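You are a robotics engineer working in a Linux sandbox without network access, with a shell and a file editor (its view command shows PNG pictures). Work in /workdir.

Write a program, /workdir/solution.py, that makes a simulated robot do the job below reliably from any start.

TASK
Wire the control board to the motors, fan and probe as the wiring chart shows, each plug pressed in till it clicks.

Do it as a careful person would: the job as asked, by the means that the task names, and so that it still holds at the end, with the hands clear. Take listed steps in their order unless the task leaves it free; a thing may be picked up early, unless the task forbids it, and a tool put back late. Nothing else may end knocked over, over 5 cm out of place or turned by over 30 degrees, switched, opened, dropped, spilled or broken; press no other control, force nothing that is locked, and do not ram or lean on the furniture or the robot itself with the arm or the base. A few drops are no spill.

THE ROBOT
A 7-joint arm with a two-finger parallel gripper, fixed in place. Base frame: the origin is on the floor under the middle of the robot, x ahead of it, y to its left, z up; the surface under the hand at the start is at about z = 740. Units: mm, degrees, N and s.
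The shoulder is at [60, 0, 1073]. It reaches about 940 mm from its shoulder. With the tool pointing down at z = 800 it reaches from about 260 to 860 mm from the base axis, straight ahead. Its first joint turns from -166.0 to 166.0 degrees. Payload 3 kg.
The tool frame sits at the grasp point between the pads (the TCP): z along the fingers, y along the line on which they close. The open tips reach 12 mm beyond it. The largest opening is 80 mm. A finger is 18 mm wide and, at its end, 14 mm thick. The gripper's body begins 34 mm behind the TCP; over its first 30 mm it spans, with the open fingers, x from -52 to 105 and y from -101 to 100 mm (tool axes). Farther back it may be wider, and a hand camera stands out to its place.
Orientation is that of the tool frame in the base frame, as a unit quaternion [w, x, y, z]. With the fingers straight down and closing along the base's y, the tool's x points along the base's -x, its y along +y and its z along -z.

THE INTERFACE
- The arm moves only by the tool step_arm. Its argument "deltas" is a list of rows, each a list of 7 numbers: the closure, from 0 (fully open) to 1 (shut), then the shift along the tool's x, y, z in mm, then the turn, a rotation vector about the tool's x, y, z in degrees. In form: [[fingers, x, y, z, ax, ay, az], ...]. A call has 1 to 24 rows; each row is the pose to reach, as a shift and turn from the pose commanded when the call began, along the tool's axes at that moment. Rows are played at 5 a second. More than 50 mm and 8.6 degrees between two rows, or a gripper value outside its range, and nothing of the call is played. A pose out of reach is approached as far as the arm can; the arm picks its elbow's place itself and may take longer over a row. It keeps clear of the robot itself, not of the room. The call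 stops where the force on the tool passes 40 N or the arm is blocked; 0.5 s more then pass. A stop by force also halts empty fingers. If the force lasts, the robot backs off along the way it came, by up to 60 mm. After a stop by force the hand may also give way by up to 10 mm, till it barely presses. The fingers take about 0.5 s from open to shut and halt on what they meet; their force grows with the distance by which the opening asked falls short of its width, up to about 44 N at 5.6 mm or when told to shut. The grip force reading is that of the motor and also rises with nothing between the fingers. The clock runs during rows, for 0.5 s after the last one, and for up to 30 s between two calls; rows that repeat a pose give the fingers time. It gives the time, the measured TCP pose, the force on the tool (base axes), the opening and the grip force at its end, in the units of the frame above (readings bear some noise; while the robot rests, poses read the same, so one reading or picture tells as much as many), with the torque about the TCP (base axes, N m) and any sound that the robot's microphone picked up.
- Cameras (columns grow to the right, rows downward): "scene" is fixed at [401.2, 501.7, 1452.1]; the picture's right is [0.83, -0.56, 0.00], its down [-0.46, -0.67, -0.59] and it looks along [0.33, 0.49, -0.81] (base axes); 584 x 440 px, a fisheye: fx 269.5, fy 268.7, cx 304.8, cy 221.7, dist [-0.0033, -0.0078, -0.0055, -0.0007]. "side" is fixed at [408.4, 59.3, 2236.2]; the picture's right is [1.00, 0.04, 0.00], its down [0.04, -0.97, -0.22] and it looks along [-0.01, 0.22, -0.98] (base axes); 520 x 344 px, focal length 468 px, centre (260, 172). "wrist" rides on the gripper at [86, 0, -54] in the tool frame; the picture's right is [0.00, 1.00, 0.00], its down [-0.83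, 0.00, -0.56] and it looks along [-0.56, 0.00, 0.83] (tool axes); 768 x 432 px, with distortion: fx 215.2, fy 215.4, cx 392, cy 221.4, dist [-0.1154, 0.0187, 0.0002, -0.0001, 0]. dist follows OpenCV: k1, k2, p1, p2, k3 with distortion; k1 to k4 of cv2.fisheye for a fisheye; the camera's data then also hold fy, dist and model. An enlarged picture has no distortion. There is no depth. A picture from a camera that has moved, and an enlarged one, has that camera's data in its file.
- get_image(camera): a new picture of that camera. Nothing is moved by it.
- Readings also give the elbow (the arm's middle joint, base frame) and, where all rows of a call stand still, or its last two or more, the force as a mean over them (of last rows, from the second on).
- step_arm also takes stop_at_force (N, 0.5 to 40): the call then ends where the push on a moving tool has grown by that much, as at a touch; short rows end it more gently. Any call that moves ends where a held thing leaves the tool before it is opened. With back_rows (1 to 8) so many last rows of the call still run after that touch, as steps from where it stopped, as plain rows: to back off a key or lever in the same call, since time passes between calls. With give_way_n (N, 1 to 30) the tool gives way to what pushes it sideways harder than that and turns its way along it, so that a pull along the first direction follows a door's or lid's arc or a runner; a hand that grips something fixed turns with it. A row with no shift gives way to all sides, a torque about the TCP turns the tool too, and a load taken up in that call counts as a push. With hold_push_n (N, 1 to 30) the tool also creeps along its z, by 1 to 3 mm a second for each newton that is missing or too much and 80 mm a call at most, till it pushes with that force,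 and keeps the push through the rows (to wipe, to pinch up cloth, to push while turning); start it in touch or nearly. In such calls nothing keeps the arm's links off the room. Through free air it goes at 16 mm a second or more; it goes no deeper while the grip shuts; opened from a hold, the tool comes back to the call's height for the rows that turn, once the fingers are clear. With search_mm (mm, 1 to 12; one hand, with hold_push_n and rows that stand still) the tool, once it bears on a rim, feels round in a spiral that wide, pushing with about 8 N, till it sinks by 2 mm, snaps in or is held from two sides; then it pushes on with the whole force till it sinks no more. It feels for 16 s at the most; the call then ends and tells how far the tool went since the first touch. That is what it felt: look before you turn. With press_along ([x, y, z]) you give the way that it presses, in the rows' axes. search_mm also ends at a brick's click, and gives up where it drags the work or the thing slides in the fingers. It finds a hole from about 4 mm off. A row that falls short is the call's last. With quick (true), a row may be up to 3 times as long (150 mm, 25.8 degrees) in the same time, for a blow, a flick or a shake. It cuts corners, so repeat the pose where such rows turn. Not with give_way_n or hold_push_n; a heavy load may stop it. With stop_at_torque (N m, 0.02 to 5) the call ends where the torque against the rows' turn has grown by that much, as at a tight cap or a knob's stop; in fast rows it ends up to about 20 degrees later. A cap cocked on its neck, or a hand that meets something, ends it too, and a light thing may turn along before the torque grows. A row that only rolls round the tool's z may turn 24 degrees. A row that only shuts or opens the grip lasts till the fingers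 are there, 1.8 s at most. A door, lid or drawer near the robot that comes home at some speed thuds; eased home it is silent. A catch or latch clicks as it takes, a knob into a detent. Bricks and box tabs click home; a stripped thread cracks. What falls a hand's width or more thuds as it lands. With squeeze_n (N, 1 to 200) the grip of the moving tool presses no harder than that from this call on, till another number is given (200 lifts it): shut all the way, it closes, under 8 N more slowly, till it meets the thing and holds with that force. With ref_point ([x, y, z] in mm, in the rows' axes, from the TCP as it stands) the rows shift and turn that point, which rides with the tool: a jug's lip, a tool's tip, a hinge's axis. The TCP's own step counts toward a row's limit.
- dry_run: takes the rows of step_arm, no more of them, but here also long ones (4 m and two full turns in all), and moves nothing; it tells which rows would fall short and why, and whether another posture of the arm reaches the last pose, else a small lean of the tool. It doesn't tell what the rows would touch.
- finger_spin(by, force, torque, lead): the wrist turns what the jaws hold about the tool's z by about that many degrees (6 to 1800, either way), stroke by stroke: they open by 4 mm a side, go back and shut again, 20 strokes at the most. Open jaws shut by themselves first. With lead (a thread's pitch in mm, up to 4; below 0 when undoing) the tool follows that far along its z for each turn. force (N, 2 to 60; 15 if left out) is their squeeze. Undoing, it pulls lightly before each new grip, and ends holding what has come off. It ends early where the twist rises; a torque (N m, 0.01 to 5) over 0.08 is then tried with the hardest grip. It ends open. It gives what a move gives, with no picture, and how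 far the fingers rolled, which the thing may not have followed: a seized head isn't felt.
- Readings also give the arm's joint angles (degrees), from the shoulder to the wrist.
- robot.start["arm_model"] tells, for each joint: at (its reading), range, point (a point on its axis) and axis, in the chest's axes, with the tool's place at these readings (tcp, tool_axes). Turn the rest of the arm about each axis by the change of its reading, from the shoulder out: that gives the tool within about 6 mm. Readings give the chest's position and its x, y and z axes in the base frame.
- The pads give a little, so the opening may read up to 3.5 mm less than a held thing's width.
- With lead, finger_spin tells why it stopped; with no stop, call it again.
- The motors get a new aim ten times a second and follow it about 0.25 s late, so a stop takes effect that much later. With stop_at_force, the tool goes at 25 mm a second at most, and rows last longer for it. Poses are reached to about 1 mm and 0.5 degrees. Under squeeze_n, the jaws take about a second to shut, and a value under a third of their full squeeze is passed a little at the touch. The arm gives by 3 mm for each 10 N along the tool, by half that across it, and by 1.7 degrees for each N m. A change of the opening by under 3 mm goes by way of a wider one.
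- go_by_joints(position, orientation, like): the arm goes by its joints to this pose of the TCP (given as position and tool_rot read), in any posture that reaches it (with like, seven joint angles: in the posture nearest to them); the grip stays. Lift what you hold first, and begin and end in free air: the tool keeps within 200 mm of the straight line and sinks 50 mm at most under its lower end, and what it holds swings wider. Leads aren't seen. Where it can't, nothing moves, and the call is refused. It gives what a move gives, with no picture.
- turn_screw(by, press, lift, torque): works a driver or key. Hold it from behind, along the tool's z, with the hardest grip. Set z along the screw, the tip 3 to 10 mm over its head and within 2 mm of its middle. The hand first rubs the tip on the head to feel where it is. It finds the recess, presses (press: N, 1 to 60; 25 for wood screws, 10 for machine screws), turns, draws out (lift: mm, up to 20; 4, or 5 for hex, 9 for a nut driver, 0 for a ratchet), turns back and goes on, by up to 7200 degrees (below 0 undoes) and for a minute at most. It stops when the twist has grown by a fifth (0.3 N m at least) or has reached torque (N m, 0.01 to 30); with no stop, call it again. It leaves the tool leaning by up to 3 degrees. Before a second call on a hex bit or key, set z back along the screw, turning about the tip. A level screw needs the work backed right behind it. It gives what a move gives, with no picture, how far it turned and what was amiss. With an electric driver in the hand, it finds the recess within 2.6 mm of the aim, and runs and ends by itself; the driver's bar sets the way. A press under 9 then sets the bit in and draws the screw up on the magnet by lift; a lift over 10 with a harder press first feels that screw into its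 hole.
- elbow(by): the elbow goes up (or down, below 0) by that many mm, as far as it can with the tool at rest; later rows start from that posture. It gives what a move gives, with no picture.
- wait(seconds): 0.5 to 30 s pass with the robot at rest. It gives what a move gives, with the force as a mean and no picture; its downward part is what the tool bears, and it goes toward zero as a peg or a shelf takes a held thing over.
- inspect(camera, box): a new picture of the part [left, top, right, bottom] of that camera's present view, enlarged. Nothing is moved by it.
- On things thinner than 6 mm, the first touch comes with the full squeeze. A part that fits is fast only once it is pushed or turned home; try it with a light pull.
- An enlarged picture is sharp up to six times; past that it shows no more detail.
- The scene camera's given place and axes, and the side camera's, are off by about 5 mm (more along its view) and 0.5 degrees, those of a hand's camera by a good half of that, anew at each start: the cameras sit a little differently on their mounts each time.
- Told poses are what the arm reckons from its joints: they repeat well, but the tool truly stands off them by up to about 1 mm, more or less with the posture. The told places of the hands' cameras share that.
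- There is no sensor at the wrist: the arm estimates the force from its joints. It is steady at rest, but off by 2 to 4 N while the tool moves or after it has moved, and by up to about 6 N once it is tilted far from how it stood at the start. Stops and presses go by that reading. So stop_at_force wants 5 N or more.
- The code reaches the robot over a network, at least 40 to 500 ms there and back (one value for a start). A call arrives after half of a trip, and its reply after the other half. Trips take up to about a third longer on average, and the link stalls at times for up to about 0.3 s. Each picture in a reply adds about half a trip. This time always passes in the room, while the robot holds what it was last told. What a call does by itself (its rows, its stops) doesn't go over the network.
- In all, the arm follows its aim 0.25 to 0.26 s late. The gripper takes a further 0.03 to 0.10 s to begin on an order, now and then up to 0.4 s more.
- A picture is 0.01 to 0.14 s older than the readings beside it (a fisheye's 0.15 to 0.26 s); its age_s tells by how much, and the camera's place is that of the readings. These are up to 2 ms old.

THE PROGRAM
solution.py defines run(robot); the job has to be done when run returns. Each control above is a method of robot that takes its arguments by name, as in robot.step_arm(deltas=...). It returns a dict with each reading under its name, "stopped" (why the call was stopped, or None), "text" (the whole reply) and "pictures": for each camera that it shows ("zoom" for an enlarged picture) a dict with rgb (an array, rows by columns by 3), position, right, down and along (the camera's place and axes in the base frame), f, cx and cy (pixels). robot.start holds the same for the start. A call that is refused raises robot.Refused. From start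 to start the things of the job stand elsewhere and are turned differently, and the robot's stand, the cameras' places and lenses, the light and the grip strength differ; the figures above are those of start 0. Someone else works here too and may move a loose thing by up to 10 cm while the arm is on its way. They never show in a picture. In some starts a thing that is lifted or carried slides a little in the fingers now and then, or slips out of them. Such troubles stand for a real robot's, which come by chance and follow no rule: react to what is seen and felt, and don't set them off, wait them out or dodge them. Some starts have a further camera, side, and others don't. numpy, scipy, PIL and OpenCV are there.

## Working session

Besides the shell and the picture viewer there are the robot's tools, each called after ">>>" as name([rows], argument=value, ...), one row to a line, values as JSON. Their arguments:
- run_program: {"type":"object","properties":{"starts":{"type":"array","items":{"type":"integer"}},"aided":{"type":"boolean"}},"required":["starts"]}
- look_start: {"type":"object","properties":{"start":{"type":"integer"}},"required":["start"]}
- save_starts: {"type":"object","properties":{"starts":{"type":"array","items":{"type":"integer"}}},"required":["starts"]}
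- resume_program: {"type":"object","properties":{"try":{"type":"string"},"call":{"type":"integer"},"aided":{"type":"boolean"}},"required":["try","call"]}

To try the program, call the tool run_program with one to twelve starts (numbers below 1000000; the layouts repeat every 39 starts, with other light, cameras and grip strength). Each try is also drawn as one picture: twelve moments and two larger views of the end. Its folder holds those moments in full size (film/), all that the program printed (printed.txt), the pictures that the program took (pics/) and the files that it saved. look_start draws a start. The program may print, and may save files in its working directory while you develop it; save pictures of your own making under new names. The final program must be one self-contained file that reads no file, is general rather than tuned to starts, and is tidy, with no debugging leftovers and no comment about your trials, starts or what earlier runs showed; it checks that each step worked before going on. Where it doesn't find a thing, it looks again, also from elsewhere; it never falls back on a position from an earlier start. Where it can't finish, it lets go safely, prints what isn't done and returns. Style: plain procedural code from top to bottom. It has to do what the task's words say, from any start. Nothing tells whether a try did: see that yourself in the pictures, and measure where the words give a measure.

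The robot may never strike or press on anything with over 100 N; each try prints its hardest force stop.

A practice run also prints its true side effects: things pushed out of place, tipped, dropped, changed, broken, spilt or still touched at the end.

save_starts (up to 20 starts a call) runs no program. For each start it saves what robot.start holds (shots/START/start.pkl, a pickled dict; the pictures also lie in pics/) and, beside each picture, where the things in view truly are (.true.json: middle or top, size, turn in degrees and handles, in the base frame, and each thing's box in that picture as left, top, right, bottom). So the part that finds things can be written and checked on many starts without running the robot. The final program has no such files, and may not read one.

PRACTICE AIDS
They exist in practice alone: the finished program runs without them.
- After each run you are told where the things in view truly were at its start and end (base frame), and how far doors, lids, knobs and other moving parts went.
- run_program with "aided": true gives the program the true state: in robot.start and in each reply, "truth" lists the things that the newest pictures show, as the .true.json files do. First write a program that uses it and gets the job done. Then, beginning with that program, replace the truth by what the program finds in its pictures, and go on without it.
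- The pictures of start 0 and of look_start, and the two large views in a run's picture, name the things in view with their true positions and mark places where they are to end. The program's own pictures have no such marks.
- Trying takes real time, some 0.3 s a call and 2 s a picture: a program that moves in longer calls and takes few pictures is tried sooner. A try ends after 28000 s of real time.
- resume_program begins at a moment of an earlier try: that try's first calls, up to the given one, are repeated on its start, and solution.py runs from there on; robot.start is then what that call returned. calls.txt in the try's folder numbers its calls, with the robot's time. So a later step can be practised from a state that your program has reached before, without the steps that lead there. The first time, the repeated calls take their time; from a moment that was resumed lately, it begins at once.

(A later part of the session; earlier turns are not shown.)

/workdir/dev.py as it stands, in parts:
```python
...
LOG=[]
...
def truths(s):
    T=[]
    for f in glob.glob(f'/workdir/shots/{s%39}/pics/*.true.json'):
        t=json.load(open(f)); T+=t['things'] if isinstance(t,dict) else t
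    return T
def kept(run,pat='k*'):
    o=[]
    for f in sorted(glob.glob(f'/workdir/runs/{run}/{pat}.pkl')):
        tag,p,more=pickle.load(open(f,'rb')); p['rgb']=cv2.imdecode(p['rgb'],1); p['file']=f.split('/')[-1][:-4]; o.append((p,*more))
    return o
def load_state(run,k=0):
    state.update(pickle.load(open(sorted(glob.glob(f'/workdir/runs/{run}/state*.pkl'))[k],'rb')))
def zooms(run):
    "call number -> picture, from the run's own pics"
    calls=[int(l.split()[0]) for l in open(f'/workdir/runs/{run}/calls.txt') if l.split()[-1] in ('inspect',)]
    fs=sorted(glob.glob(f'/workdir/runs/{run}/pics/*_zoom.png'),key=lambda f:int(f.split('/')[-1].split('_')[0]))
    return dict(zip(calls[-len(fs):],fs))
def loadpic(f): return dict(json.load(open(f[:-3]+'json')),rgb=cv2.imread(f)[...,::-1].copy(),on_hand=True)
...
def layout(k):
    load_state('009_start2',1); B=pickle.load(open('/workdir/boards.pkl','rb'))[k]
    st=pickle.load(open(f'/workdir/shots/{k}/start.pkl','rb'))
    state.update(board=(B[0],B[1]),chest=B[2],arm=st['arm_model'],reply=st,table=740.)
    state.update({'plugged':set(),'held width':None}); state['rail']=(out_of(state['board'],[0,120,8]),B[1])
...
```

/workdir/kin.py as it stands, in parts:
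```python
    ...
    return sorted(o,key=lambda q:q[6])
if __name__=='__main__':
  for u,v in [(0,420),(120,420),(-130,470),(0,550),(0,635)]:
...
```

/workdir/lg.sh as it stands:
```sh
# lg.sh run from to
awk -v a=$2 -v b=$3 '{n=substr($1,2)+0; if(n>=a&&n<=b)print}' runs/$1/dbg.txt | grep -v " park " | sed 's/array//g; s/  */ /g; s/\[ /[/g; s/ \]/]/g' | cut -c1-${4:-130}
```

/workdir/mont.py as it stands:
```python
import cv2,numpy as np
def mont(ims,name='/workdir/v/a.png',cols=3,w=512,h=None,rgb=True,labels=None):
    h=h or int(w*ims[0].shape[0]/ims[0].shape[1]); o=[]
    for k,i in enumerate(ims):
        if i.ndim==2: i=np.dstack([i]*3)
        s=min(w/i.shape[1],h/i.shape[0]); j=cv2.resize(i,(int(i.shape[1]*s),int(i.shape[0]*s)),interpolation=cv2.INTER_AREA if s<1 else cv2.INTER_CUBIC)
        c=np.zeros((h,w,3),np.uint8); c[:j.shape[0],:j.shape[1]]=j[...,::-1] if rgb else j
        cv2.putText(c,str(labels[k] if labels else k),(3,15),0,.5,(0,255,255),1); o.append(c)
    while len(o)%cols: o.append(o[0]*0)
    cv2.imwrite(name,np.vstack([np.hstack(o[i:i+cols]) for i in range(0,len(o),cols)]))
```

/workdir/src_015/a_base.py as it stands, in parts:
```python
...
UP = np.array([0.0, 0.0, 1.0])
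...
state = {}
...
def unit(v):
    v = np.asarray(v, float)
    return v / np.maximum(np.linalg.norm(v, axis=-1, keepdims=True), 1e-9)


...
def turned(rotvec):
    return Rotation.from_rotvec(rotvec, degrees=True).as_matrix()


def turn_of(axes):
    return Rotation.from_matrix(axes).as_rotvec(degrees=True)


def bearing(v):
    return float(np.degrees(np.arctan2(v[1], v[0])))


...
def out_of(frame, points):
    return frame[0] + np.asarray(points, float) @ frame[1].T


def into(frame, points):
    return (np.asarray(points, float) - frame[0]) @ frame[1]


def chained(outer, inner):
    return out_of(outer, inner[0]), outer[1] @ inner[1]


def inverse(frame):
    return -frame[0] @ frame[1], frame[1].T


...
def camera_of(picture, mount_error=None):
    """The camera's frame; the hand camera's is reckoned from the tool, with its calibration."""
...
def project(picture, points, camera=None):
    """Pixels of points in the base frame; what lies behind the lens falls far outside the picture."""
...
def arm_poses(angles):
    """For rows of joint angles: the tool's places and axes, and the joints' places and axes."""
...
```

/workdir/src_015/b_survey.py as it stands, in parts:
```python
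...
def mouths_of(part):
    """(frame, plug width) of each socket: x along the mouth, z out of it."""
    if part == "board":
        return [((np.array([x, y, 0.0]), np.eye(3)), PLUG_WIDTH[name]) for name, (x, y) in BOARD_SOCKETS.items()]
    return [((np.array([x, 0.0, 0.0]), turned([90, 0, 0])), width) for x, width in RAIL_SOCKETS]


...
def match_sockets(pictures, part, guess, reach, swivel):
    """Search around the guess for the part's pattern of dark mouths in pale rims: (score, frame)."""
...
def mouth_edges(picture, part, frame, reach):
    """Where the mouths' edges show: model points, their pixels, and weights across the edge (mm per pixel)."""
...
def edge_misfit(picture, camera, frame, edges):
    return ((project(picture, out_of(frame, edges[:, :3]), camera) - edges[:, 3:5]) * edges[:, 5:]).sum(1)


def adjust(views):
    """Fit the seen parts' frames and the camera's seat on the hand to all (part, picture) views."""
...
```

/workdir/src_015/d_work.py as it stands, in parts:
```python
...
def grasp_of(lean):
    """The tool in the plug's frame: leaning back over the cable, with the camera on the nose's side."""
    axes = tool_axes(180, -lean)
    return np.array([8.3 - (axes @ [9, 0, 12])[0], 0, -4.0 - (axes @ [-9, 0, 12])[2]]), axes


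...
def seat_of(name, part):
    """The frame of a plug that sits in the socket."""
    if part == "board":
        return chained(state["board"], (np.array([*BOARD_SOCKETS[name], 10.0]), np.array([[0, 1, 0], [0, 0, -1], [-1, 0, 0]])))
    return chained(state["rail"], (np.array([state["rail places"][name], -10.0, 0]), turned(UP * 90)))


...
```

View /workdir/v/b.png

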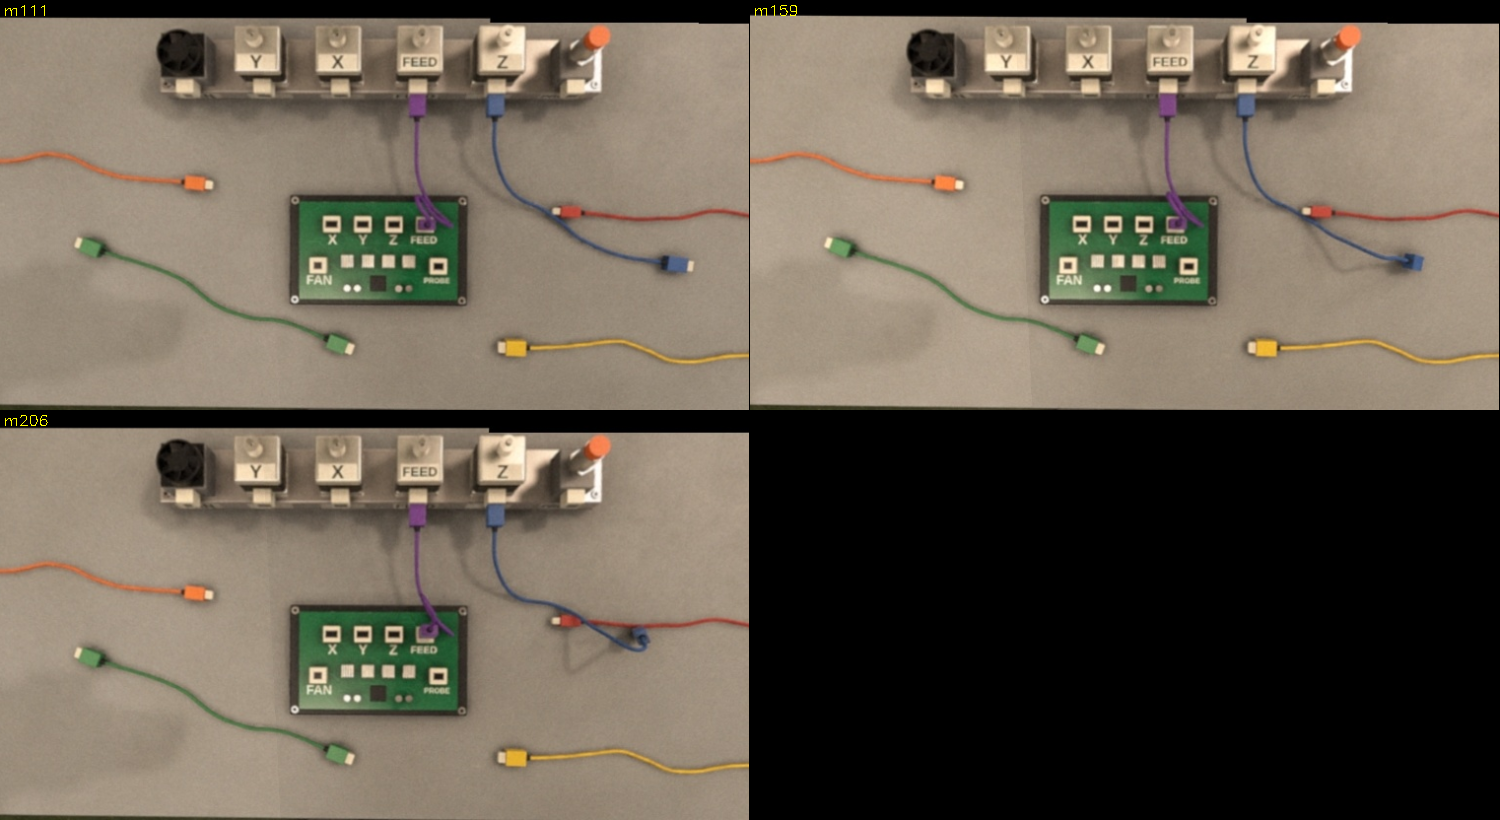

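View /workdir/v/a.png

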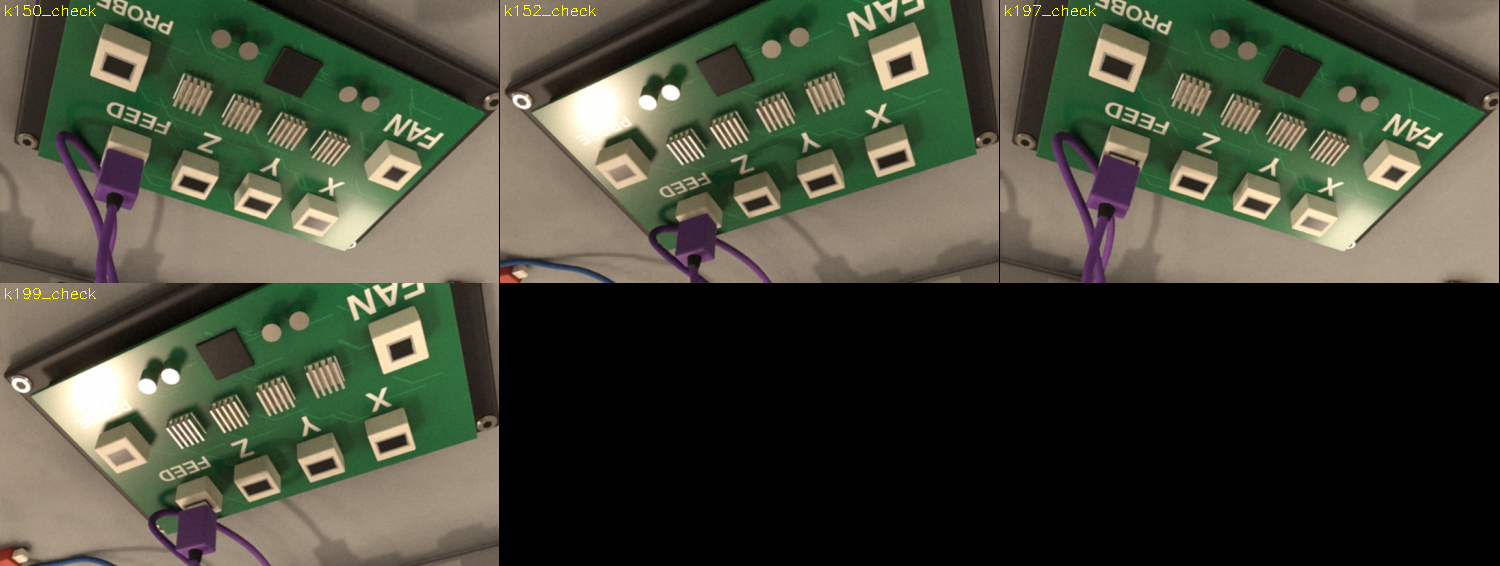

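```bash
cd /workdir && head -24 runs/015_start40/dbg.txt | grep -v "   \. " | sed 's/  */ /g'; cat >> dev.py <<'E'
def survey_pics(run,n=7):
    load_state(run,0)
    fs=sorted(glob.glob(f'/workdir/runs/{run}/pics/*_zoom.png'),key=lambda f:int(f.split('/')[-1].split('_')[0]))[:n]
    P=[]
    for f in fs:
        p=loadpic(f); p['tool']=chained(camera_of(p),inverse(state['mount'])); P.append(p)
    return P
E
ls runs/015_start40/pics | head -5;  ls runs/015_start40/pics | wc -l; ls runs/015_start53/pics | head -3; cat > t9.py <<'E'
exec(open('dev.py').read())
P=survey_pics(sys.argv[1])
ims=[]
for i,p in enumerate(P):
    part='board' if i<5 else 'rail'
    im=p['rgb'].copy()
    for m,w in mouths_of(part):
        px=project(p,out_of(state[part],out_of(m,np.array([[1,1,0],[1,-1,0],[-1,-1,0],[-1,1,0]])*[w/2-1.12,3.88,0])))
        cv2.polylines(im,[(px*16).astype(np.int32)],True,(255,0,255),1,cv2.LINE_AA,4)
    ims.append(im)
mont(ims[:6],cols=2,w=768,rgb=True)
E
python t9.py 015_start40
```

```text
[0 0.0] plan 1.02 1 1
[2 2.7] board 0.25 [469.5 441.6 768. ] [460.3 446.6 768. ]
[2 2.7] plan 0.68 1 1
[4 5.2] view board 0.24 [ 0.7 -3.5 0. ]
[4 5.2] plan 3.14 1 2
[7 9.4] view board 0.16 [-2.1 2.1 0. ]
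[7 9.4] plan 2.74 1 1
[9 12.0] view board 0.19 [-4.2 -1.4 0. ]
[9 12.0] plan 2.68 1 1
[11 15.8] view board 0.25 [-6.4 -4.9 0. ]
[11 15.8] adjust [144, 105, 0, 120, 120] 0.2 [-1.1 -5. 1.3 -0.6 0.2 0.3]
[11 15.8] plan 0.97 1 1
[13 20.5] plan 0.66 1 1
[15 22.8] rail 0.2
[15 22.8] adjust [144, 102, 0, 128, 120, 92, 92] 0.21 [-1.5 -4.5 1.3 -0.4 0.3 -0.1]
[15 22.8] frames [466.5 439.1 769.9] 44.86 [ -2.9 119.8 7.5] 0.13
000_scene.json
000_scene.png
000_side.json
000_side.png
000_wrist.json
478
000_scene.json
000_scene.png
000_side.json
```

View /workdir/v/a.png

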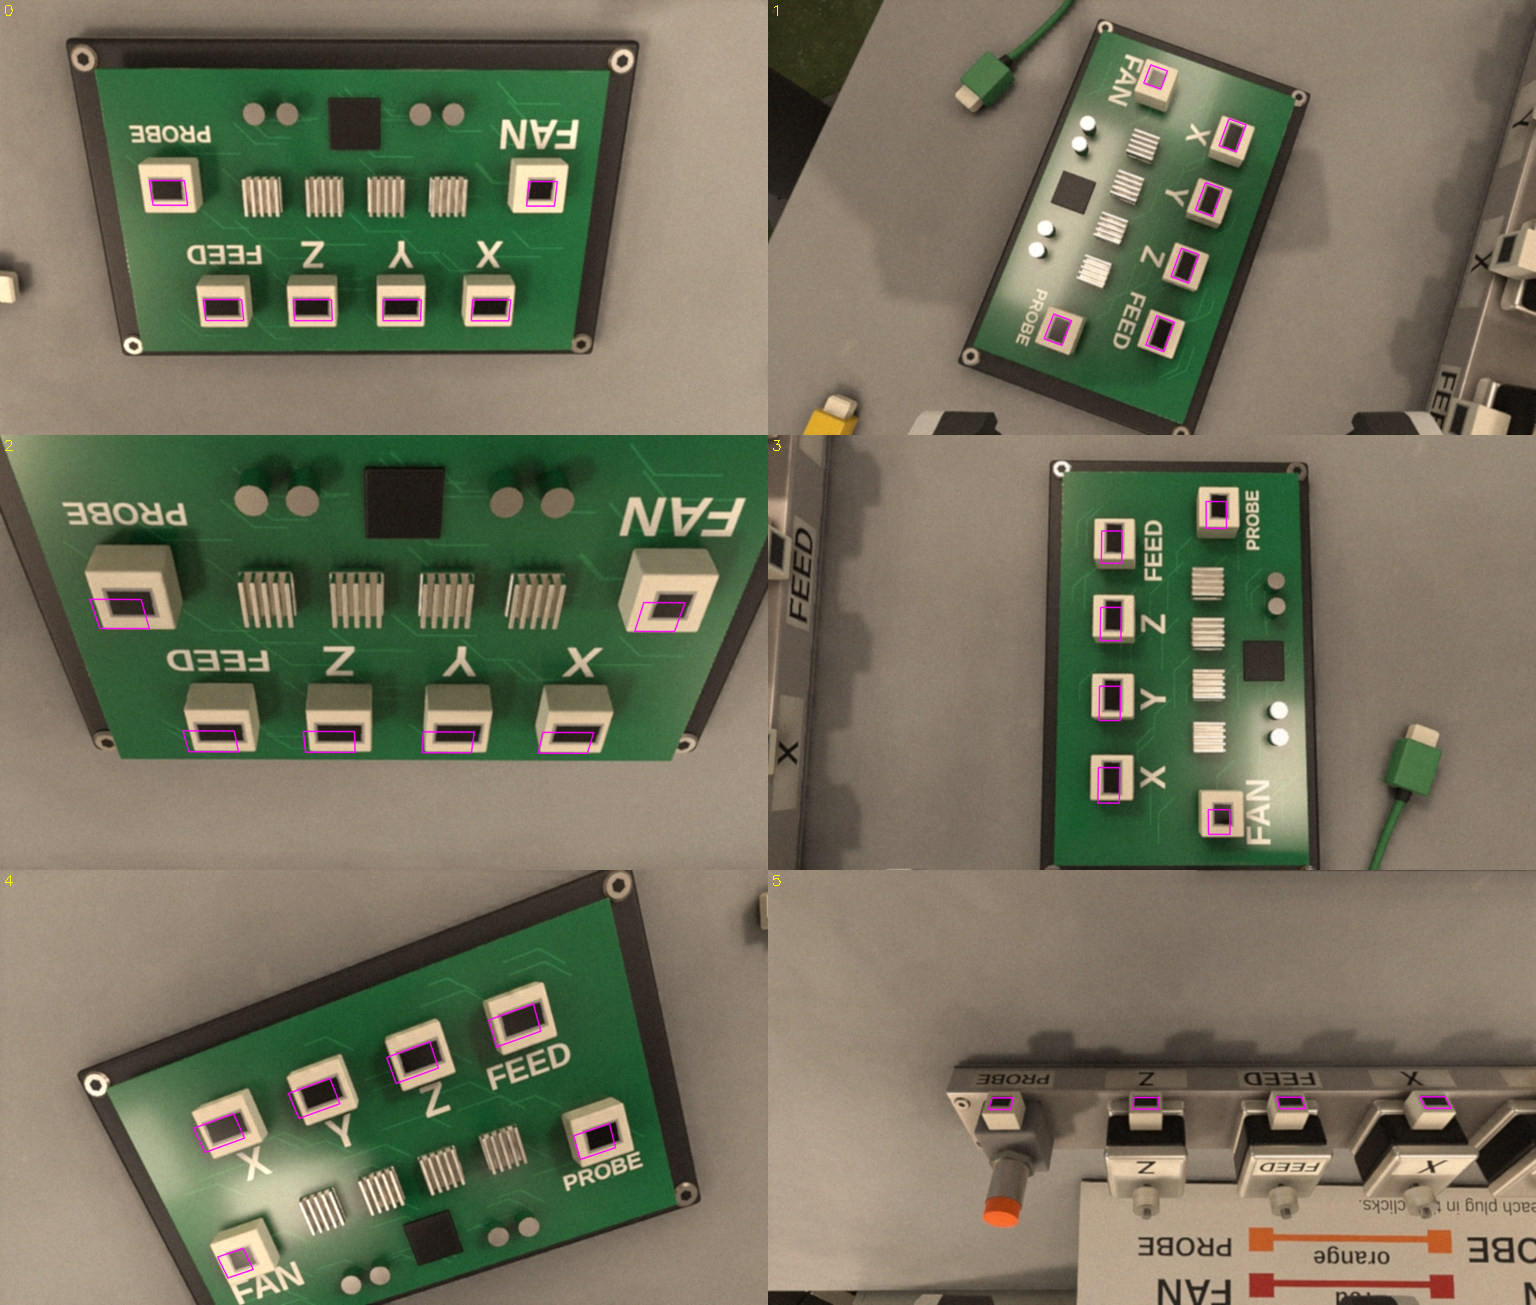

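```bash
cd /workdir && cat > t10.py <<'E'
exec(open('dev.py').read())
run=sys.argv[1]
P=survey_pics(run); state['mount_error']=np.zeros(6)
b=state['board']; b=(np.r_[b[0][:2],768],b[1])
s,state['board']=match_sockets(P[:1],'board',b,(40,40),16)
views=[('board',P[0])]
for p in P[1:5]:
    s,f=match_sockets([p],'board',state['board'],(12,12),1.2); views.append(('board',dict(p,rough=f))); print(s,into(state['board'],f[0]))
import scipy.optimize as so
def least_squares(f,x,**k):
    r=so.least_squares(f,x,**k); print(r.nfev,r.status,round(r.cost,1),np.median(abs(r.fun)).round(2),r.x); return r
print(adjust(views),LOG[-1])
E
python t10.py 015_start40; sh lg.sh 015_start40 1 20 | grep -E "\] \. |plug"
```

```text
0.287078857421875 [3. 0. 0.]
0.1910792589187622 [-2.  1.  0.]
0.20211465656757355 [ 0. -3.  0.]
0.2626206576824188 [ 2. -5.  0.]
12 2 33.9 0.41 [-2.14 -0.76  2.01  0.34  0.26 -0.39  1.36 -2.19  1.04  0.37]
5 2 28.9 0.33 [-2.72 -0.63  2.04  0.38  0.43 -0.24 -0.   -0.04  0.01 -0.19]
7 2 14.9 0.25 [-1.93 -3.05  0.88 -0.35  0.2  -0.03  0.19  0.17  1.08 -0.24]
6 2 8.4 0.21 [-1.85 -3.83  0.72 -0.6   0.15  0.22  0.07  0.03  0.21 -0.27]
True ('adjust', [142, 105, 0, 119, 120], np.float64(0.21), array([-1.85, -3.83,  0.72, -0.6 ,  0.15,  0.22]))
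[1 2.7] . F [1.4 2.9 -1.7] w 80.0 [21 23 29 113 -13 56 12]
[3 5.2] . [68.7 6. 116.4] F [0.2 0.9 -0.3] w 80.0 [23 40 10 95 28 72 42]
[5 7.1] . [68.5 6. 116.5] F [1.3 1.8 -0.5] w 80.0 [39 40 -9 93 40 77 36]
[6 9.4] . [-1.6 -50.5 138.5] F [0.6 -0.7 -1.5] w 80.0 [78 17 -27 136 24 15 -15]
[8 12.0] . [-73.7 -21.4 116.5] F [-0.7 1.5 -2.7] w 80.0 [92 37 -31 109 -24 55 -54]
[10 15.8] . [-8.8 -47.4 139.] F [0.1 1.1 -1.2] w 80.0 [78 18 -28 136 5 15 -157]
[12 20.5] . [99.2 63.7 164.1] F [-0.3 1.7 -0.5] w 80.0 [51 26 -12 116 21 19 -22]
[14 22.8] . [-101.3 63.4 164.1] F [2.2 -0.4 -1.] w 80.0 [64 27 -8 114 -2 19 15]
[16 27.2] . [-0.7 55. 340.1] F [1.1 0.5 -1.2] w 80.0 [46 40 0 56 1 108 2]
[19 33.4] . [400. -112.9 125.9] F [1. 1.1 -1.5] w 80.0 [30 26 -21 121 -31 26 -90]
[20 33.4] plug 0.11 [409.3 -26.3 -23.3] -95.39
[20 33.4] TROUBLE the plug does not lie as the map showed
```

```bash
cd /workdir && cat > t11.py <<'E'
exec(open('dev.py').read())
def getviews(run):
    P=survey_pics(run); state['mount_error']=np.zeros(6)
    b=state['board']; b=(np.r_[b[0][:2],768],b[1]); state['board']=b; state['rail']=(out_of(b,[0,120,8]),b[1])
    V=[]
    for i,p in enumerate(P):
        part='board' if i<5 else 'rail'
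        s,f=match_sockets([p],part,state[part],(12,12),1.2)
        for reach in (3,2,1,0.5):
            e=mouth_edges(p,part,f,reach)
            r=least_squares(lambda x:np.r_[edge_misfit(p,camera_of(p),chained(f,(x[:3],turned(x[3:]))),e),x*.02],np.zeros(6),loss='soft_l1',f_scale=.15)
            f=chained(f,(r.x[:3],turned(r.x[3:])))
        V.append((part,p,e,f,np.median(abs(r.fun))))
    return V
if __name__=='__main__':
  for s in sys.argv[1:]:
    V=getviews(f'015_start{s}'); B=pickle.load(open('/workdir/boards.pkl','rb'))[int(s)%39]
    print(s,B[0])
    for part,p,e,f,m in V: print(part,len(e),round(m,3),into((B[0],B[1]),f[0]),turn_of(B[1].T@f[1]),p.get('age_s'))
E
python t11.py 40 50 74
```

```text
40 [458.47 447.22 768.  ]
board 144 0.264 [11.7   0.81  3.76] [-0.79 -1.28 -0.63] 0.045
board 110 0.245 [14.36  1.91  1.01] [-4.19  1.51 -0.05] 0.032
board 144 0.108 [ 8.62 -1.03  3.78] [-0.37 -0.21 -0.44] 0.05
board 143 0.267 [11.12 -1.6   3.97] [ 0.31 -0.42 -0.13] 0.02
board 120 0.064 [13.64 -1.9   3.9 ] [ 0.27 -0.17 -0.31] 0.046
rail 92 0.182 [  8.93 120.23  11.7 ] [ 4.03 -0.12 -0.33] 0.023
rail 95 0.174 [  8.73 118.37  12.27] [ 2.6  -0.22 -0.42] 0.031
50 [371.59 399.09 768.  ]
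board 81 0.149 [-7.35 -6.53 -2.67] [-5.59 -1.95 -0.66] 0.041
board 78 0.207 [-12.24  -6.35   3.9 ] [13.78 -3.23 -0.56] 0.02
board 102 0.116 [-7.56 -4.94 -3.17] [-1.45 -1.26 -0.69] 0.046
board 97 0.306 [-5.1  -1.38  1.66] [ 2.88 -0.2   0.31] 0.043
board 90 0.043 [-9.76  0.5  -0.62] [3.06 0.41 0.08] 0.022
rail 95 0.181 [ -7.45 115.31   4.38] [ 4.72 -0.4  -0.04] 0.038
rail 96 0.133 [ -7.55 114.78   6.1 ] [ 3.93 -0.58 -0.21] 0.048
74 [538.47 374.72 768.  ]
board 144 0.238 [ 3.11 -2.26 -2.36] [-0.47 -0.74  0.24] 0.04
board 110 0.235 [ 3.   -4.45 -3.85] [ 0.35 -0.18  0.73] 0.027
board 144 0.07 [ 2.99 -1.03 -1.41] [-0.25 -0.51  0.23] 0.034
board 139 0.228 [ 3.25 -4.41 -2.9 ] [ 0.19 -0.29  0.54] 0.018
board 120 0.027 [ 3.23 -5.65 -2.31] [-0.14 -0.04  0.42] 0.034
rail 95 0.145 [  3.02 119.26   5.6 ] [ 2.9  -0.36  0.3 ] 0.02
rail 96 0.132 [  3.16 120.06   6.79] [ 3.28 -0.36  0.32] 0.029
```

```bash
cd /workdir && cat > t12.py <<'E'
import re
exec(open('t11.py').read().split("if __name__")[0])
def qlog(run):
    Q={}
    for l in open(f'runs/{run}/dbg.txt'):
        m=re.match(r'\[(\d+) [\d.]+\]    \. .* w [\d.]+ \[([-\d ]+)\]',l)
        if m: Q[int(m[1])]=np.array(m[2].split(),float)
    return Q
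def data(run):
    V=getviews(run); Q=qlog(run)
    calls=[int(l.split()[0]) for l in open(f'runs/{run}/calls.txt') if l.split()[-1]=='inspect'][:7]
    return [(part,p,e,Q[c-1]) for (part,p,e,f,m),c in zip(V,calls)]
def cam(p,q,x,dq):
    a=arm_poses(np.array([q,q+dq])); d=chained((a[0][1],a[1][1]),inverse((a[0][0],a[1][0])))
    return chained(d,camera_of(p,x))
if __name__=='__main__':
  for s in sys.argv[1:]:
    D=data(f'015_start{s}'); b=state['board']; yaw=round(bearing(b[1][:,0])/45)*45; R=turned(UP*yaw); o=R@(np.round(b[0]@R/10)*10); o[2]=768
    T={'board':(o,R),'rail':(o+R@[0,120,8],R)}
    for w in (1e3,1.0):
        f=lambda x:np.concatenate([edge_misfit(p,cam(p,q,x[:6],x[6:]),T[part],e) for part,p,e,q in D]+[x[:3]*.02,x[3:6]*.3,x[6:]*w])
        r=least_squares(f,np.zeros(13),loss='soft_l1',f_scale=.3)
        print(s,o@R,'cost',r.cost.round(1),np.median(abs(r.fun)).round(2),r.x)
E
python t12.py 40 74 65 83
```

```text
40 [ 20. 640. 768.] cost 154.8 0.5 [-0.65 -0.02  2.94  0.68 -0.33 -0.27  0.    0.    0.    0.02  0.    0.   -0.  ]
40 [ 20. 640. 768.] cost 27.1 0.19 [-3.98 -1.56  2.08 -0.03  0.43 -0.61 -0.04  0.16 -0.   -0.04  0.57 -0.   -0.11]
74 [120. 640. 768.] cost 90.3 0.21 [ 0.04  0.29 -4.16  0.14 -0.13  0.44 -0.    0.   -0.07  0.13  0.    0.   -0.  ]
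74 [120. 640. 768.] cost 22.2 0.18 [-0.5  -0.4  -4.1  -0.01  0.03  0.59 -0.13 -0.07  0.03  0.24 -0.01 -0.12 -0.18]
65 [ 70. 640. 768.] cost 113.4 0.31 [-2.91 -0.63 -2.08 -0.    0.56  0.07  0.    0.    0.    0.21 -0.    0.   -0.  ]
65 [ 70. 640. 768.] cost 33.9 0.25 [-0.6  -0.96 -2.13 -0.   -0.13  0.9   0.11 -0.14 -0.07  0.45 -0.17 -0.3  -0.79]
83 [ 70. 490. 768.] cost 141.1 0.36 [ 0.79  6.27  0.42  0.51 -0.02  0.01 -0.   -0.   -0.11  0.1   0.    0.    0.  ]
83 [ 70. 490. 768.] cost 40.5 0.24 [ 1.05  2.28 -0.56 -0.87 -0.22  0.64  0.06  0.07 -0.18  0.08 -0.04  0.2  -0.77]
```

```bash
cd /workdir && cat > t13.py <<'E'
exec(open('t12.py').read().split("if __name__=='__main__':\n")[0])
def presses(run):
    Q=qlog(run); o=[]
    for l in open(f'runs/{run}/dbg.txt'):
        m=re.match(r'\[(\d+) [\d.]+\] PRESS (\w+) (\w+) \[(.*)\] snap',l)
        if m: o.append((m[2],m[3],np.array(m[4].split(),float),Q[int(m[1])]))
    return o
ALL={}
for s in sys.argv[1:]:
    run=f'015_start{s}'; load_state(run,0); state['rail places']=RP
    PR=[(n,part,out_of(seat_of(n,part),off),q) for n,part,off,q in presses(run)]
    est={k:state[k] for k in ('board','rail','mount_error')}
    D=data(run); b=state['board']; yaw=round(bearing(b[1][:,0])/45)*45; R=turned(UP*yaw); o=R@(np.round(b[0]@R/10)*10); o[2]=768
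    T={'board':(o,R),'rail':(o+R@[0,120,8],R)}; state.update(T)
    ALL[s]=(D,T,PR,est,{k:state[k] for k in('mount','arm','chest')})
    f=lambda x:np.concatenate([edge_misfit(p,cam(p,q,x[:6],x[6:]),T[part],e) for part,p,e,q in D]+[x[:3]*.3,x[3:6]*2,x[6:]*4])
    r=least_squares(f,np.zeros(13),loss='soft_l1',f_scale=.3); print(s,r.cost.round(1),r.x)
    for n,part,pos,q in PR[:6]:
        a=arm_poses(np.array([q,q+r.x[6:]]))[0]
        print('  ',n,part,q,'told-true',(pos-seat_of(n,part)[0])@R,'model',(a[0]-a[1])@R)
pickle.dump(ALL,open('cal.pkl','wb'))
E
python t13.py 40 74 65 83 107 114 53 50 | head -25
```

```text
40 28.6 [-3.81 -1.51  2.09 -0.01  0.38 -0.58 -0.03  0.16 -0.   -0.03  0.56 -0.02 -0.13]
   FEED rail [  33.   47.   11.   98.  -18.   23. -169.] told-true [-2.86  2.95  1.79] model [-0.32  0.49  1.65]
   FEED board [ -26.   67.   60.  124. -150.   35.   95.] told-true [-3.69  0.06 -0.6 ] model [0.16 0.41 0.86]
   Z rail [  22.   48.   14.  102.  -32.   10. -165.] told-true [-3.36  2.43 -1.51] model [-0.69  0.4   1.56]
74 23.2 [-0.71 -0.44 -4.13 -0.03  0.1   0.46 -0.14 -0.06  0.04  0.23 -0.   -0.11 -0.04]
   X rail [  26.   47.   13.  103.  -34.    9. -159.] told-true [-0.38  1.6   1.16] model [-0.68  1.24  0.55]
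   X board [ -29.   68.   60.  124. -152.   34.   93.] told-true [-0.27  0.17  0.11] model [ 0.82  1.41 -0.21]
   Y rail [  36.   46.    9.  103.  -34.    9. -151.] told-true [0.02 2.01 0.96] model [-0.89  1.17  0.6 ]
   Y board [ -32.   69.   60.  123. -151.   31.   90.] told-true [-0.57  0.3   0.21] model [ 0.88  1.36 -0.27]
   FEED rail [  16.   49.   18.  101.  -35.   11. -166.] told-true [-0.28  1.99  0.76] model [-0.47  1.24  0.51]
   FEED board [  78.   45.  -42.  122.  145.   34. -128.] told-true [0.13 0.16 0.01] model [-1.86  2.44  0.97]
65 35.6 [-1.62 -0.93 -2.14  0.01  0.25  0.32  0.1  -0.13 -0.06  0.44 -0.18 -0.29 -0.08]
   FEED rail [  25.   47.   13.  103.  -23.    8. -171.] told-true [1.03 2.95 0.61] model [1.86 1.98 1.02]
   FEED board [  88.   47.  -46.  122.  149.   31. -124.] told-true [0.08 1.06 0.38] model [-1.77  3.97  1.08]
   X rail [  36.   46.    7.  104.  -26.    8. -159.] told-true [0.53 2.7  0.71] model [1.49 2.2  1.  ]
   X board [ -23.   68.   61.  126. -150.   39.   97.] told-true [ 0.78  0.71 -0.02] model [4.63 3.55 0.55]
   Z rail [  14.   50.   16.  102.  -38.    3. -166.] told-true [ 0.83  0.5  -4.69] model [2.6  1.82 0.99]
   Z board [  95.   50.  -48.  123.  152.   31. -120.] told-true [-0.02  1.04  0.58] model [-2.18  3.85  0.86]
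83 41.6 [-0.02  2.65 -0.43 -0.75  0.18  0.04  0.03  0.07 -0.16  0.08 -0.03  0.19 -0.06]
   X rail [   0.   31.  -11.  138.  -35.  -15. -152.] told-true [0.07 2.47 0.07] model [-1.59  1.64  1.56]
   X board [-102.   72.   62.  154. -159.   44.   84.] told-true [0.04 0.65 1.64] model [0.5  0.97 1.15]
   Y rail [ -20.   33.   14.  125. -104.    3.  -87.] told-true [ 0.17  2.3  -0.23] model [-1.77  1.06  1.64]
   Y board [  75.   50.  -62.  154.  158.   46. -118.] told-true [ 0.44  0.85 -0.16] model [-0.9  -0.11 -0.69]
   FEED rail [ -23.   31.    6.  138.  -21.  -12. -177.] told-true [ 0.17  2.14 -0.13] model [-0.95  1.92  1.8 ]
   FEED board [  49.   36.  -56.  152.  153.   49. -140.] told-true [ 0.14  0.94 -0.26] model [-0.98  0.37 -0.3 ]
```

```bash
cd /workdir && cat > t14.py <<'E'
exec(open('t12.py').read().split("if __name__=='__main__':\n")[0])
ALL=pickle.load(open('cal.pkl','rb'))
run='015_start40'; load_state(run,0); D,T,PR,est,_=ALL['40']; state.update(T); state['mount_error']=np.zeros(6); Q=qlog(run)
def one(p,part):
    s,f=match_sockets([p],part,state[part],(12,12),1.2)
    for reach in (3,2,1,0.5):
        e=mouth_edges(p,part,f,reach)
        r=least_squares(lambda x:np.r_[edge_misfit(p,camera_of(p),chained(f,(x[:3],turned(UP*x[3]))),e),x*.02],np.zeros(4),loss='soft_l1',f_scale=.15)
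        f=chained(f,(r.x[:3],turned(UP*r.x[3])))
    return len(e),np.median(abs(r.fun)).round(2),into(T[part],f[0]),turn_of(T[part][1].T@f[1])[2].round(2)
for part,p,e,q in D: print(part,q,*one(p,part),into(T['board'],camera_of(p)[0]))
for p,part in kept(run,'k[01]*check'): print(p['file'],part,Q[int(p['file'][1:4])-1],*one(p,part),into(T['board'],camera_of(p)[0]))
E
python t14.py
```

```text
board [ 21.  23.  29. 113. -13.  56.  12.] 142 0.22 [-0.19  1.2   3.98] -0.2 [-10.24 -94.25 217.1 ]
board [23. 40. 10. 95. 28. 72. 42.] 109 0.28 [2.34 2.3  1.8 ] -0.12 [ 40.53  -1.06 185.5 ]
board [ 78.  17. -27. 136.  24.  15. -15.] 144 0.11 [-3.4  -0.56  3.92] -0.31 [  -0.34 -143.19  141.  ]
board [ 92.  37. -31. 109. -24.  55. -54.] 143 0.27 [-0.9  -1.18  4.11] -0.12 [-41.5  -17.46 185.8 ]
board [  78.   18.  -28.  136.    5.   15. -157.] 120 0.07 [ 1.61 -1.49  3.86] -0.33 [ 16.13  21.92 185.7 ]
rail [ 51.  26. -12. 116.  21.  19. -22.] 93 0.21 [-3.07  0.66  3.64] -0.23 [100.14 -36.63 159.3 ]
rail [ 64.  27.  -8. 114.  -2.  19.  15.] 90 0.19 [-3.16 -1.08  4.12] -0.24 [-101.03  -35.42  159.  ]
k024_check board [ 54.  13.  -7. 137.  23.  18. -44.] 120 0.17 [-3.14 -0.03  4.57] -0.35 [  56.43 -138.56  154.79]
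k026_check board [ 57.  13.  -8. 136. -18.  19.  46.] 120 0.18 [-3.23  1.08  4.66] -0.26 [ -58.57 -138.48  154.74]
k028_check rail [49. 41.  9. 75. -4. 72. 12.] 0 0.0 [-0.2   2.7   4.34] -0.14 [-103.3    24.62  246.31]
k030_check rail [38. 40.  1. 77. -2. 71. -5.] 0 0.0 [0.34 3.44 3.86] -0.24 [ 96.4   24.96 246.16]
k150_check board [ 20.  14.  25. 138.   3.  16. -29.] 95 0.16 [-3.1  -0.1   3.92] -0.13 [  56.57 -138.42  154.08]
k152_check board [ 48.  13.   0. 136. -22.  19.  49.] 96 0.14 [-3.49  0.95  4.88] -0.31 [ -58.44 -138.31  154.74]
k154_check rail [47. 42. 11. 74. -6. 73. 13.] 0 0.0 [-0.2   3.05  3.75] -0.2 [-103.74   25.34  246.37]
k156_check rail [38. 39.  1. 78. -2. 71. -5.] 0 0.0 [-2.35  5.71 -0.76] -0.08 [ 95.88  24.7  244.46]
k197_check board [ 18.  14.  26. 138.   2.  16. -29.] 92 0.17 [-3.11 -0.11  4.12] -0.16 [  56.85 -138.56  154.62]
k199_check board [ 47.  13.   1. 136. -22.  19.  49.] 111 0.13 [-3.51  1.09  5.42] -0.21 [ -58.92 -138.63  154.77]
```

```bash
cd /workdir && grep -B2 PRESS runs/015_start40/dbg.txt | sed 's/  */ /g' | cut -c1-330 | head -12; cat > t15.py <<'E'
exec(open('dev.py').read())
K=kept('015_start40','k1[2-7]*hold')
mont([k[0]['rgb'] for k in K if k[0]['file'][1:4] in('128','132','175','179')],cols=2,w=768,rgb=True)
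E
python t15.py;  sh lg.sh 015_start40 173 182 330 | grep "\] \. "
```

```text
[51 76.4] . [33. 95.9 45. ] F [-0.8 -0.3 -0.1] w 14.2 [ 34 45 10 103 -18 19 -168]
[52 80.6] . [ 33.4 108.9 45.7] F [-0.7 -1. 1.1] w 14.2 [ 33 47 11 98 -18 23 -169] STOP stopped in row 6: it sank and bears again, or is held from two sides; the commanded pose is now the measured one EXTRA {'the tool went since the first touch': [4.3, 4.2, 0.7], 'heard': 'snap', 'stopped in row 6': 'it sank and bears again, or i
[52 80.6] PRESS FEED rail [ 2.8 -0.3 0.4] snap
--
[76 117.7] . [ 45.5 -10.6 54.7] F [-3.1 2.7 -1.5] w 14.2 [ -26 64 60 125 -146 33 93]
[77 124.0] . [ 41.9 -10.9 41.8] F [-0.2 1.3 1. ] w 14.2 [ -26 67 60 124 -150 35 95] STOP stopped in row 6: it sank and bears again, or is held from two sides; the commanded pose is now the measured one EXTRA {'the tool went since the first touch': [-2.7, 2.4, -6.8], 'heard': 'snap', 'stopped in row 6': 'it sank and bears again, 
[77 124.0] PRESS FEED board [ 2.5 -3.1 0.2] snap
--
[103 165.3] . [104.2 94.4 48.4] F [-0.3 0.3 -1.6] w 14.2 [ 23 46 12 106 -32 5 -164]
[104 170.9] . [105. 106.9 46.2] F [-3.5 -2.6 -0.6] w 14.2 [ 22 48 14 102 -32 10 -165] STOP stopped in row 6: it sank and bears again, or is held from two sides; the commanded pose is now the measured one EXTRA {'the tool went since the first touch': [5.6, 4.3, -1.8], 'heard': 'snap', 'stopped in row 6': 'it sank and bears again,
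[104 170.9] PRESS Z rail [ 2.3 0.2 -2.9] snap
--
[173 301.2] . [14.9 -52.9 76.8] F [0. 0.4 -1.1] w 14.2 [-29 57 64 134 -146 36 100]
[174 303.3] . [15. -10.7 57.] F [-2.9 0.2 -1.3] w 14.2 [-24 65 62 126 -146 37 94]
[176 304.6] . [14.6 -10.9 56.9] F [-2.7 0.4 3.] w 14.2 [-24 65 62 126 -145 37 94]
[177 316.8] . [15.7 -16.4 50.4] F [-1.9 0. -1.2] w 14.2 [-24 65 61 129 -152 43 97] STOP stopped in row 6: it sank and bears again, or is held from two sides; the commanded pose is now the measured one EXTRA {'the tool went since the first touch': [-3.1, -4.5, -6.5], 'stopped in row 6': 'it sank and bears again, or is held from t
[178 317.9] . [15.2 -16.7 56.5] F [-2.4 1.4 -3.9] w 14.2 [-24 64 62 129 -151 43 96]
[180 319.2] . [14.9 -10.8 56.5] F [-2.4 -2.2 0.5] w 14.2 [-24 65 62 126 -145 37 94]
[181 336.3] . [20.2 -7.5 56.8] F [-3.9 3.2 7.8] w 14.2 [-25 66 61 124 -146 34 91] EXTRA {'the tool went since the first touch': [5.6, -1.6, 0.2]}
[182 337.2] . [20.2 -7.5 56.7] F [-3.8 3. 8.] w 14.2 [-25 66 61 124 -146 34 91]
```

View /workdir/v/a.png

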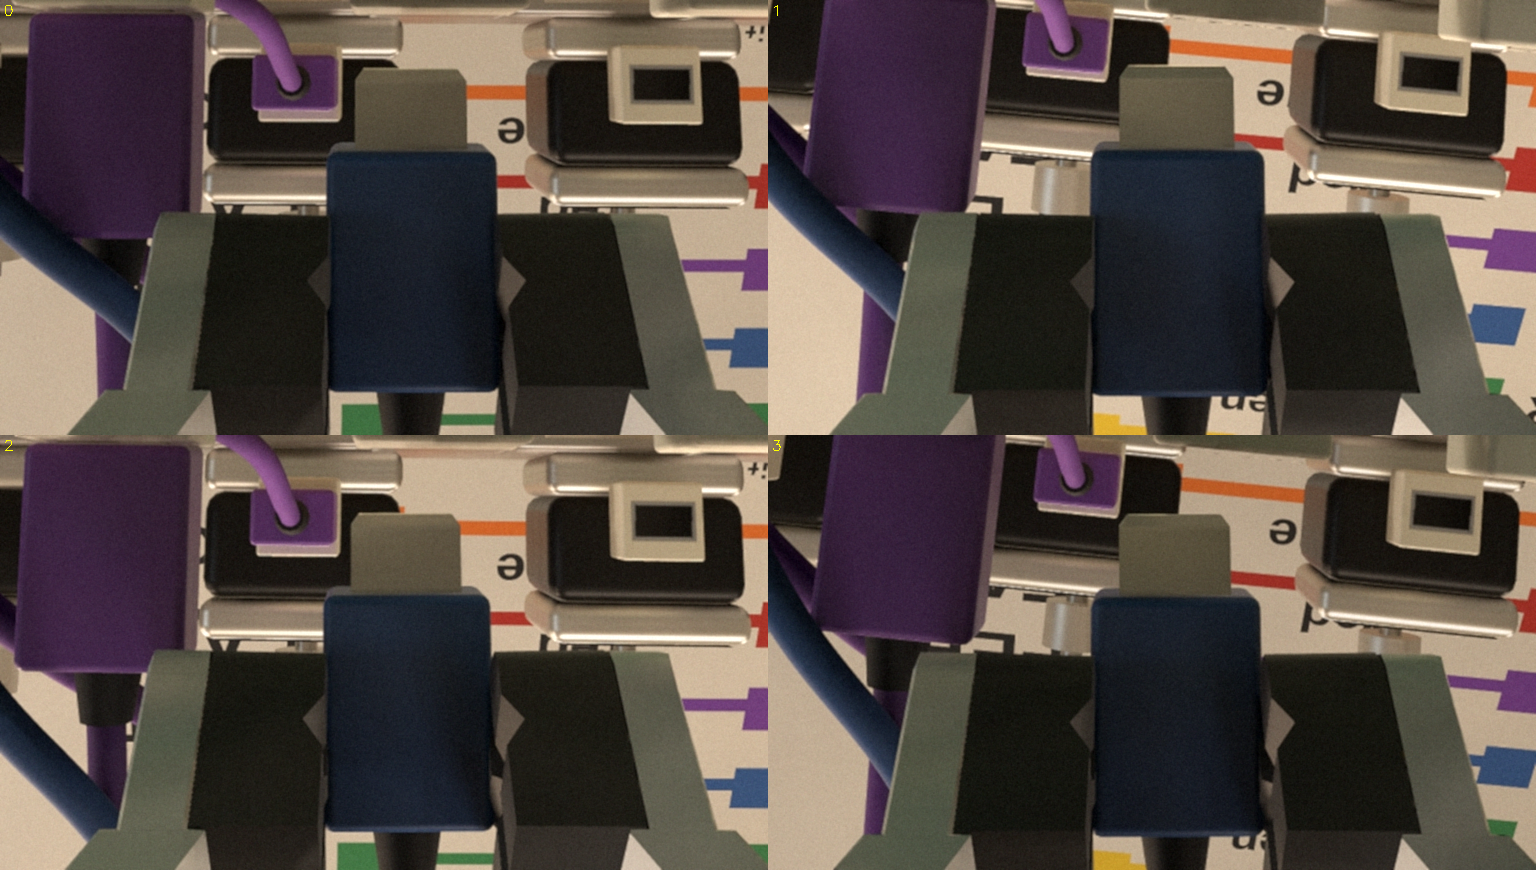

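```bash
cd /workdir && cat > t16.py <<'E'
exec(open('t12.py').read().split("if __name__=='__main__':\n")[0])
ALL=pickle.load(open('cal.pkl','rb'))
for s,(D,T,PR,est,st) in ALL.items():
    run=f'015_start{s}'; load_state(run,0); state.update(T); state['rail places']=RP
    hy=np.median([float(m[1].split()[1]) for m in (re.search(r'hold [\d.]+ \[(.*?)\]',l) for l in open(f'runs/{run}/dbg.txt')) if m])
    M=state['mount']
    def camt(x): return chained(M,(x[:3],turned(x[3:6])))
    seen=unit(into(camt(est['mount_error']),np.array([0,hy*grasp_of(25)[1][1,1],5])))
    def pr(x):
        o=[]
        for n,part,pos,q in PR:
            a=arm_poses(np.array([q,q+x[6:]]))[0]; o.append(((pos-seat_of(n,part)[0])-(a[0]-a[1]))@T['board'][1][:,0])
        return np.array(o)
    hd=lambda x:(unit(into(camt(x),np.array([0,0,5.])))-seen)[0]*105
    f=lambda x:np.concatenate([edge_misfit(p,cam(p,q,x[:6],x[6:]),T[part],e) for part,p,e,q in D]+[x[:3]*.3,x[3:6]*2,x[6:]*4,np.repeat(pr(x),10),[hd(x)]*100])
    r=least_squares(f,np.zeros(13),loss='soft_l1',f_scale=.3); print(s,r.cost.round(1),r.x,'hy',hy,hd(r.x).round(2)); print('    ',pr(r.x*0),'->',pr(r.x))
E
python t16.py
```

```text
40 53.0 [-2.41 -1.56  1.96 -0.08 -0.05 -0.46 -0.08  0.24  0.03 -0.16  0.61  0.13 -0.44] hy -1.3 0.09
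     [-2.86 -3.69 -3.36] -> [-2.16 -2.43 -2.1 ]
74 45.9 [-1.82 -0.4  -4.14 -0.09  0.31  0.59 -0.15 -0.02  0.06  0.15 -0.    0.03 -0.13] hy -0.3 -0.11
     [-0.38 -0.27  0.02 -0.57 -0.28  0.13 -0.08 -0.37 -0.08 -0.03  0.12 -0.13] -> [ 0.42 -0.13  1.02 -0.46  0.35  1.33  0.36  0.97  1.04  0.05  0.41  0.81]
65 51.5 [-2.63 -0.98 -2.34 -0.16  0.4   0.56 -0.15  0.04  0.17  0.17 -0.14  0.03 -0.41] hy 0.2 -0.05
     [ 1.03  0.08  0.53  0.78  0.83 -0.02  0.73  0.78  0.63  0.73  0.66] -> [ 0.32  0.78  0.08 -0.01 -0.12  0.96  0.51 -0.06 -0.36  0.76 -0.17]
83 66.7 [-0.2   3.74 -0.36 -0.47  0.17  0.24  0.16  0.05 -0.21  0.05 -0.1   0.26 -0.05] hy 0.8 -0.07
     [ 0.07  0.04  0.17  0.44  0.17  0.14 -0.13  0.44  0.47  0.63  0.47  0.43] -> [ 1.   -0.67  1.62  0.13  0.44  0.19  0.01  0.53  2.05  0.21  0.24  0.47]
107 45.1 [ 1.46  0.26 -4.06  0.16 -0.11 -0.24  0.    0.23  0.07 -0.19 -0.09  0.05  0.24] hy -0.7 0.09
     [ 0.73 -0.1   0.73  0.4   0.23  0.2   0.33  0.07  0.33] -> [-0.06 -0.02 -0.07  0.44 -0.57  0.16 -0.38 -0.13 -0.33]
114 50.7 [ 1.65 -1.48  0.42 -0.25  0.05 -0.66 -0.19  0.08  0.22  0.05  0.05  0.09  0.62] hy 0.4 0.1
     [-0.62 -0.37 -0.62 -0.17 -0.52 -0.47 -0.72 -0.48 -0.52 -0.28 -0.52 -0.58] -> [-1.02 -0.31 -1.05  0.25 -0.8  -0.15 -0.88 -0.01 -0.5  -0.   -0.89 -0.57]
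53 65.5 [-1.9  -2.94 -0.94  0.1   0.75  0.27 -0.26  0.1   0.11  0.03 -0.1  -0.06  0.02] hy -0.3 -0.18
     [ 0.04 -0.27  0.44 -0.87 -0.06 -0.27  0.04 -0.17 -0.46  0.62 -0.26 -0.58] -> [ 0.99  0.5   1.29 -0.08  0.72  0.4   1.3   0.48  0.25  2.08  0.82 -0.1 ]
50 84.7 [ 0.95  5.13 -0.58  0.21  0.18  0.21 -0.16 -0.03  0.29  0.1   0.04  0.11 -0.01] hy 0.1 0.06
     [ 0.03 -0.04 -0.27 -0.44 -0.37  0.16 -0.57 -0.34  0.03 -0.03 -0.37  0.27] -> [-1.4  -0.2  -1.89 -0.61 -1.53 -0.01 -1.66 -0.38 -1.64 -0.07 -1.33  0.36]
```

```bash
cd /workdir && sh lg.sh 015_start40 608 625 150; cat > t17.py <<'E'
exec(open('dev.py').read())
load_state('015_start40',0)
for p in ([665,55,816],[666,55,745],[625,443,775]): print(into(state['board'],p)+[0,0,28])
for t in truths(1):
    if 'plug' not in t['name'] and 'lead' not in t['name']: print(t['name'],t.get('centre'),t.get('top'))
E
python t17.py | head; ls runs/015_start40/pics | grep true | head -3
```

```text
[608 991.0] check X rail 0.0 0.0
[608 991.0] check Y rail 0.0 0.0
[608 991.0] check Z rail 1.0 1.0
[608 991.0] check FEED rail 0.0 0.0
[608 991.0] check FAN rail 0.0 0.0
[608 991.0] check PROBE rail 0.0 0.0
[608 991.0] CHECK loose set() standing set()
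[608 991.0] plan 0.72 1 1
[609 993.9] . [-1.1 54.9 339.2] F [0.6 0.5 -0.3] w 80.0 [45 40 3 55 -1 109 3]
[611 993.9] PICK X rail [(([143.3, -123.7]), 91), (([417.7, -133.3]), -94)] [([1., 25., 25.]), ([1.9, 15. , 25.]), ([3.4, 35. , 25.]), ([5.4, 45. , 25
[611 993.9] plan 9.6 1 1
[612 999.3] . [398. -217.3 125.3] F [1.6 0.4 -2.7] w 80.0 [48 21 -46 139 -27 12 -99]
[613 999.3] plug 0.12 [407.4 -129.2 -23.3] -90.72
[613 999.3] plan 1.43 1 1
[614 1001.8] . [402.8 -128.8 70.3] F [-0.5 0.7 -0.7] w 80.0 [19 31 -13 121 -46 19 -83]
[615 1001.8] fit 0.14 0.14 [662.4 59.5 746.] [-1.2 -0.9]
[615 1001.8] plug 0.14 [407.2 -128.9 -23.3] -90.91
[616 1003.3] . [401.7 -129.2 31.8] F [-0.6 0.3 0.1] w 24.6 [20 37 -15 119 -48 15 -79]
[617 1005.0] . [403. -128.6 14.6] F [0.7 0.5 0.] w 24.6 [21 40 -16 118 -49 15 -77]
[618 1006.3] . [403. -128.8 14.5] F [0.9 0.2 0.] w 14.2 [21 40 -16 118 -49 14 -77]
[619 1006.3] hold 0.26 [0.8 -1.2 0.7] [0. 2.5 0.3]
[620 1008.2] . [402.4 -128.6 84.8] F [1.3 0.4 -2.8] w 14.2 [18 29 -12 122 -45 21 -84]
[620 1008.2] LAY 67 [-231. -6. -23.3]
[620 1008.2] plan 5.23 6 6
[ 412.24 -130.25   74.1 ]
[ 412.94 -129.54    3.1 ]
[109.   115.09  33.1 ]
```

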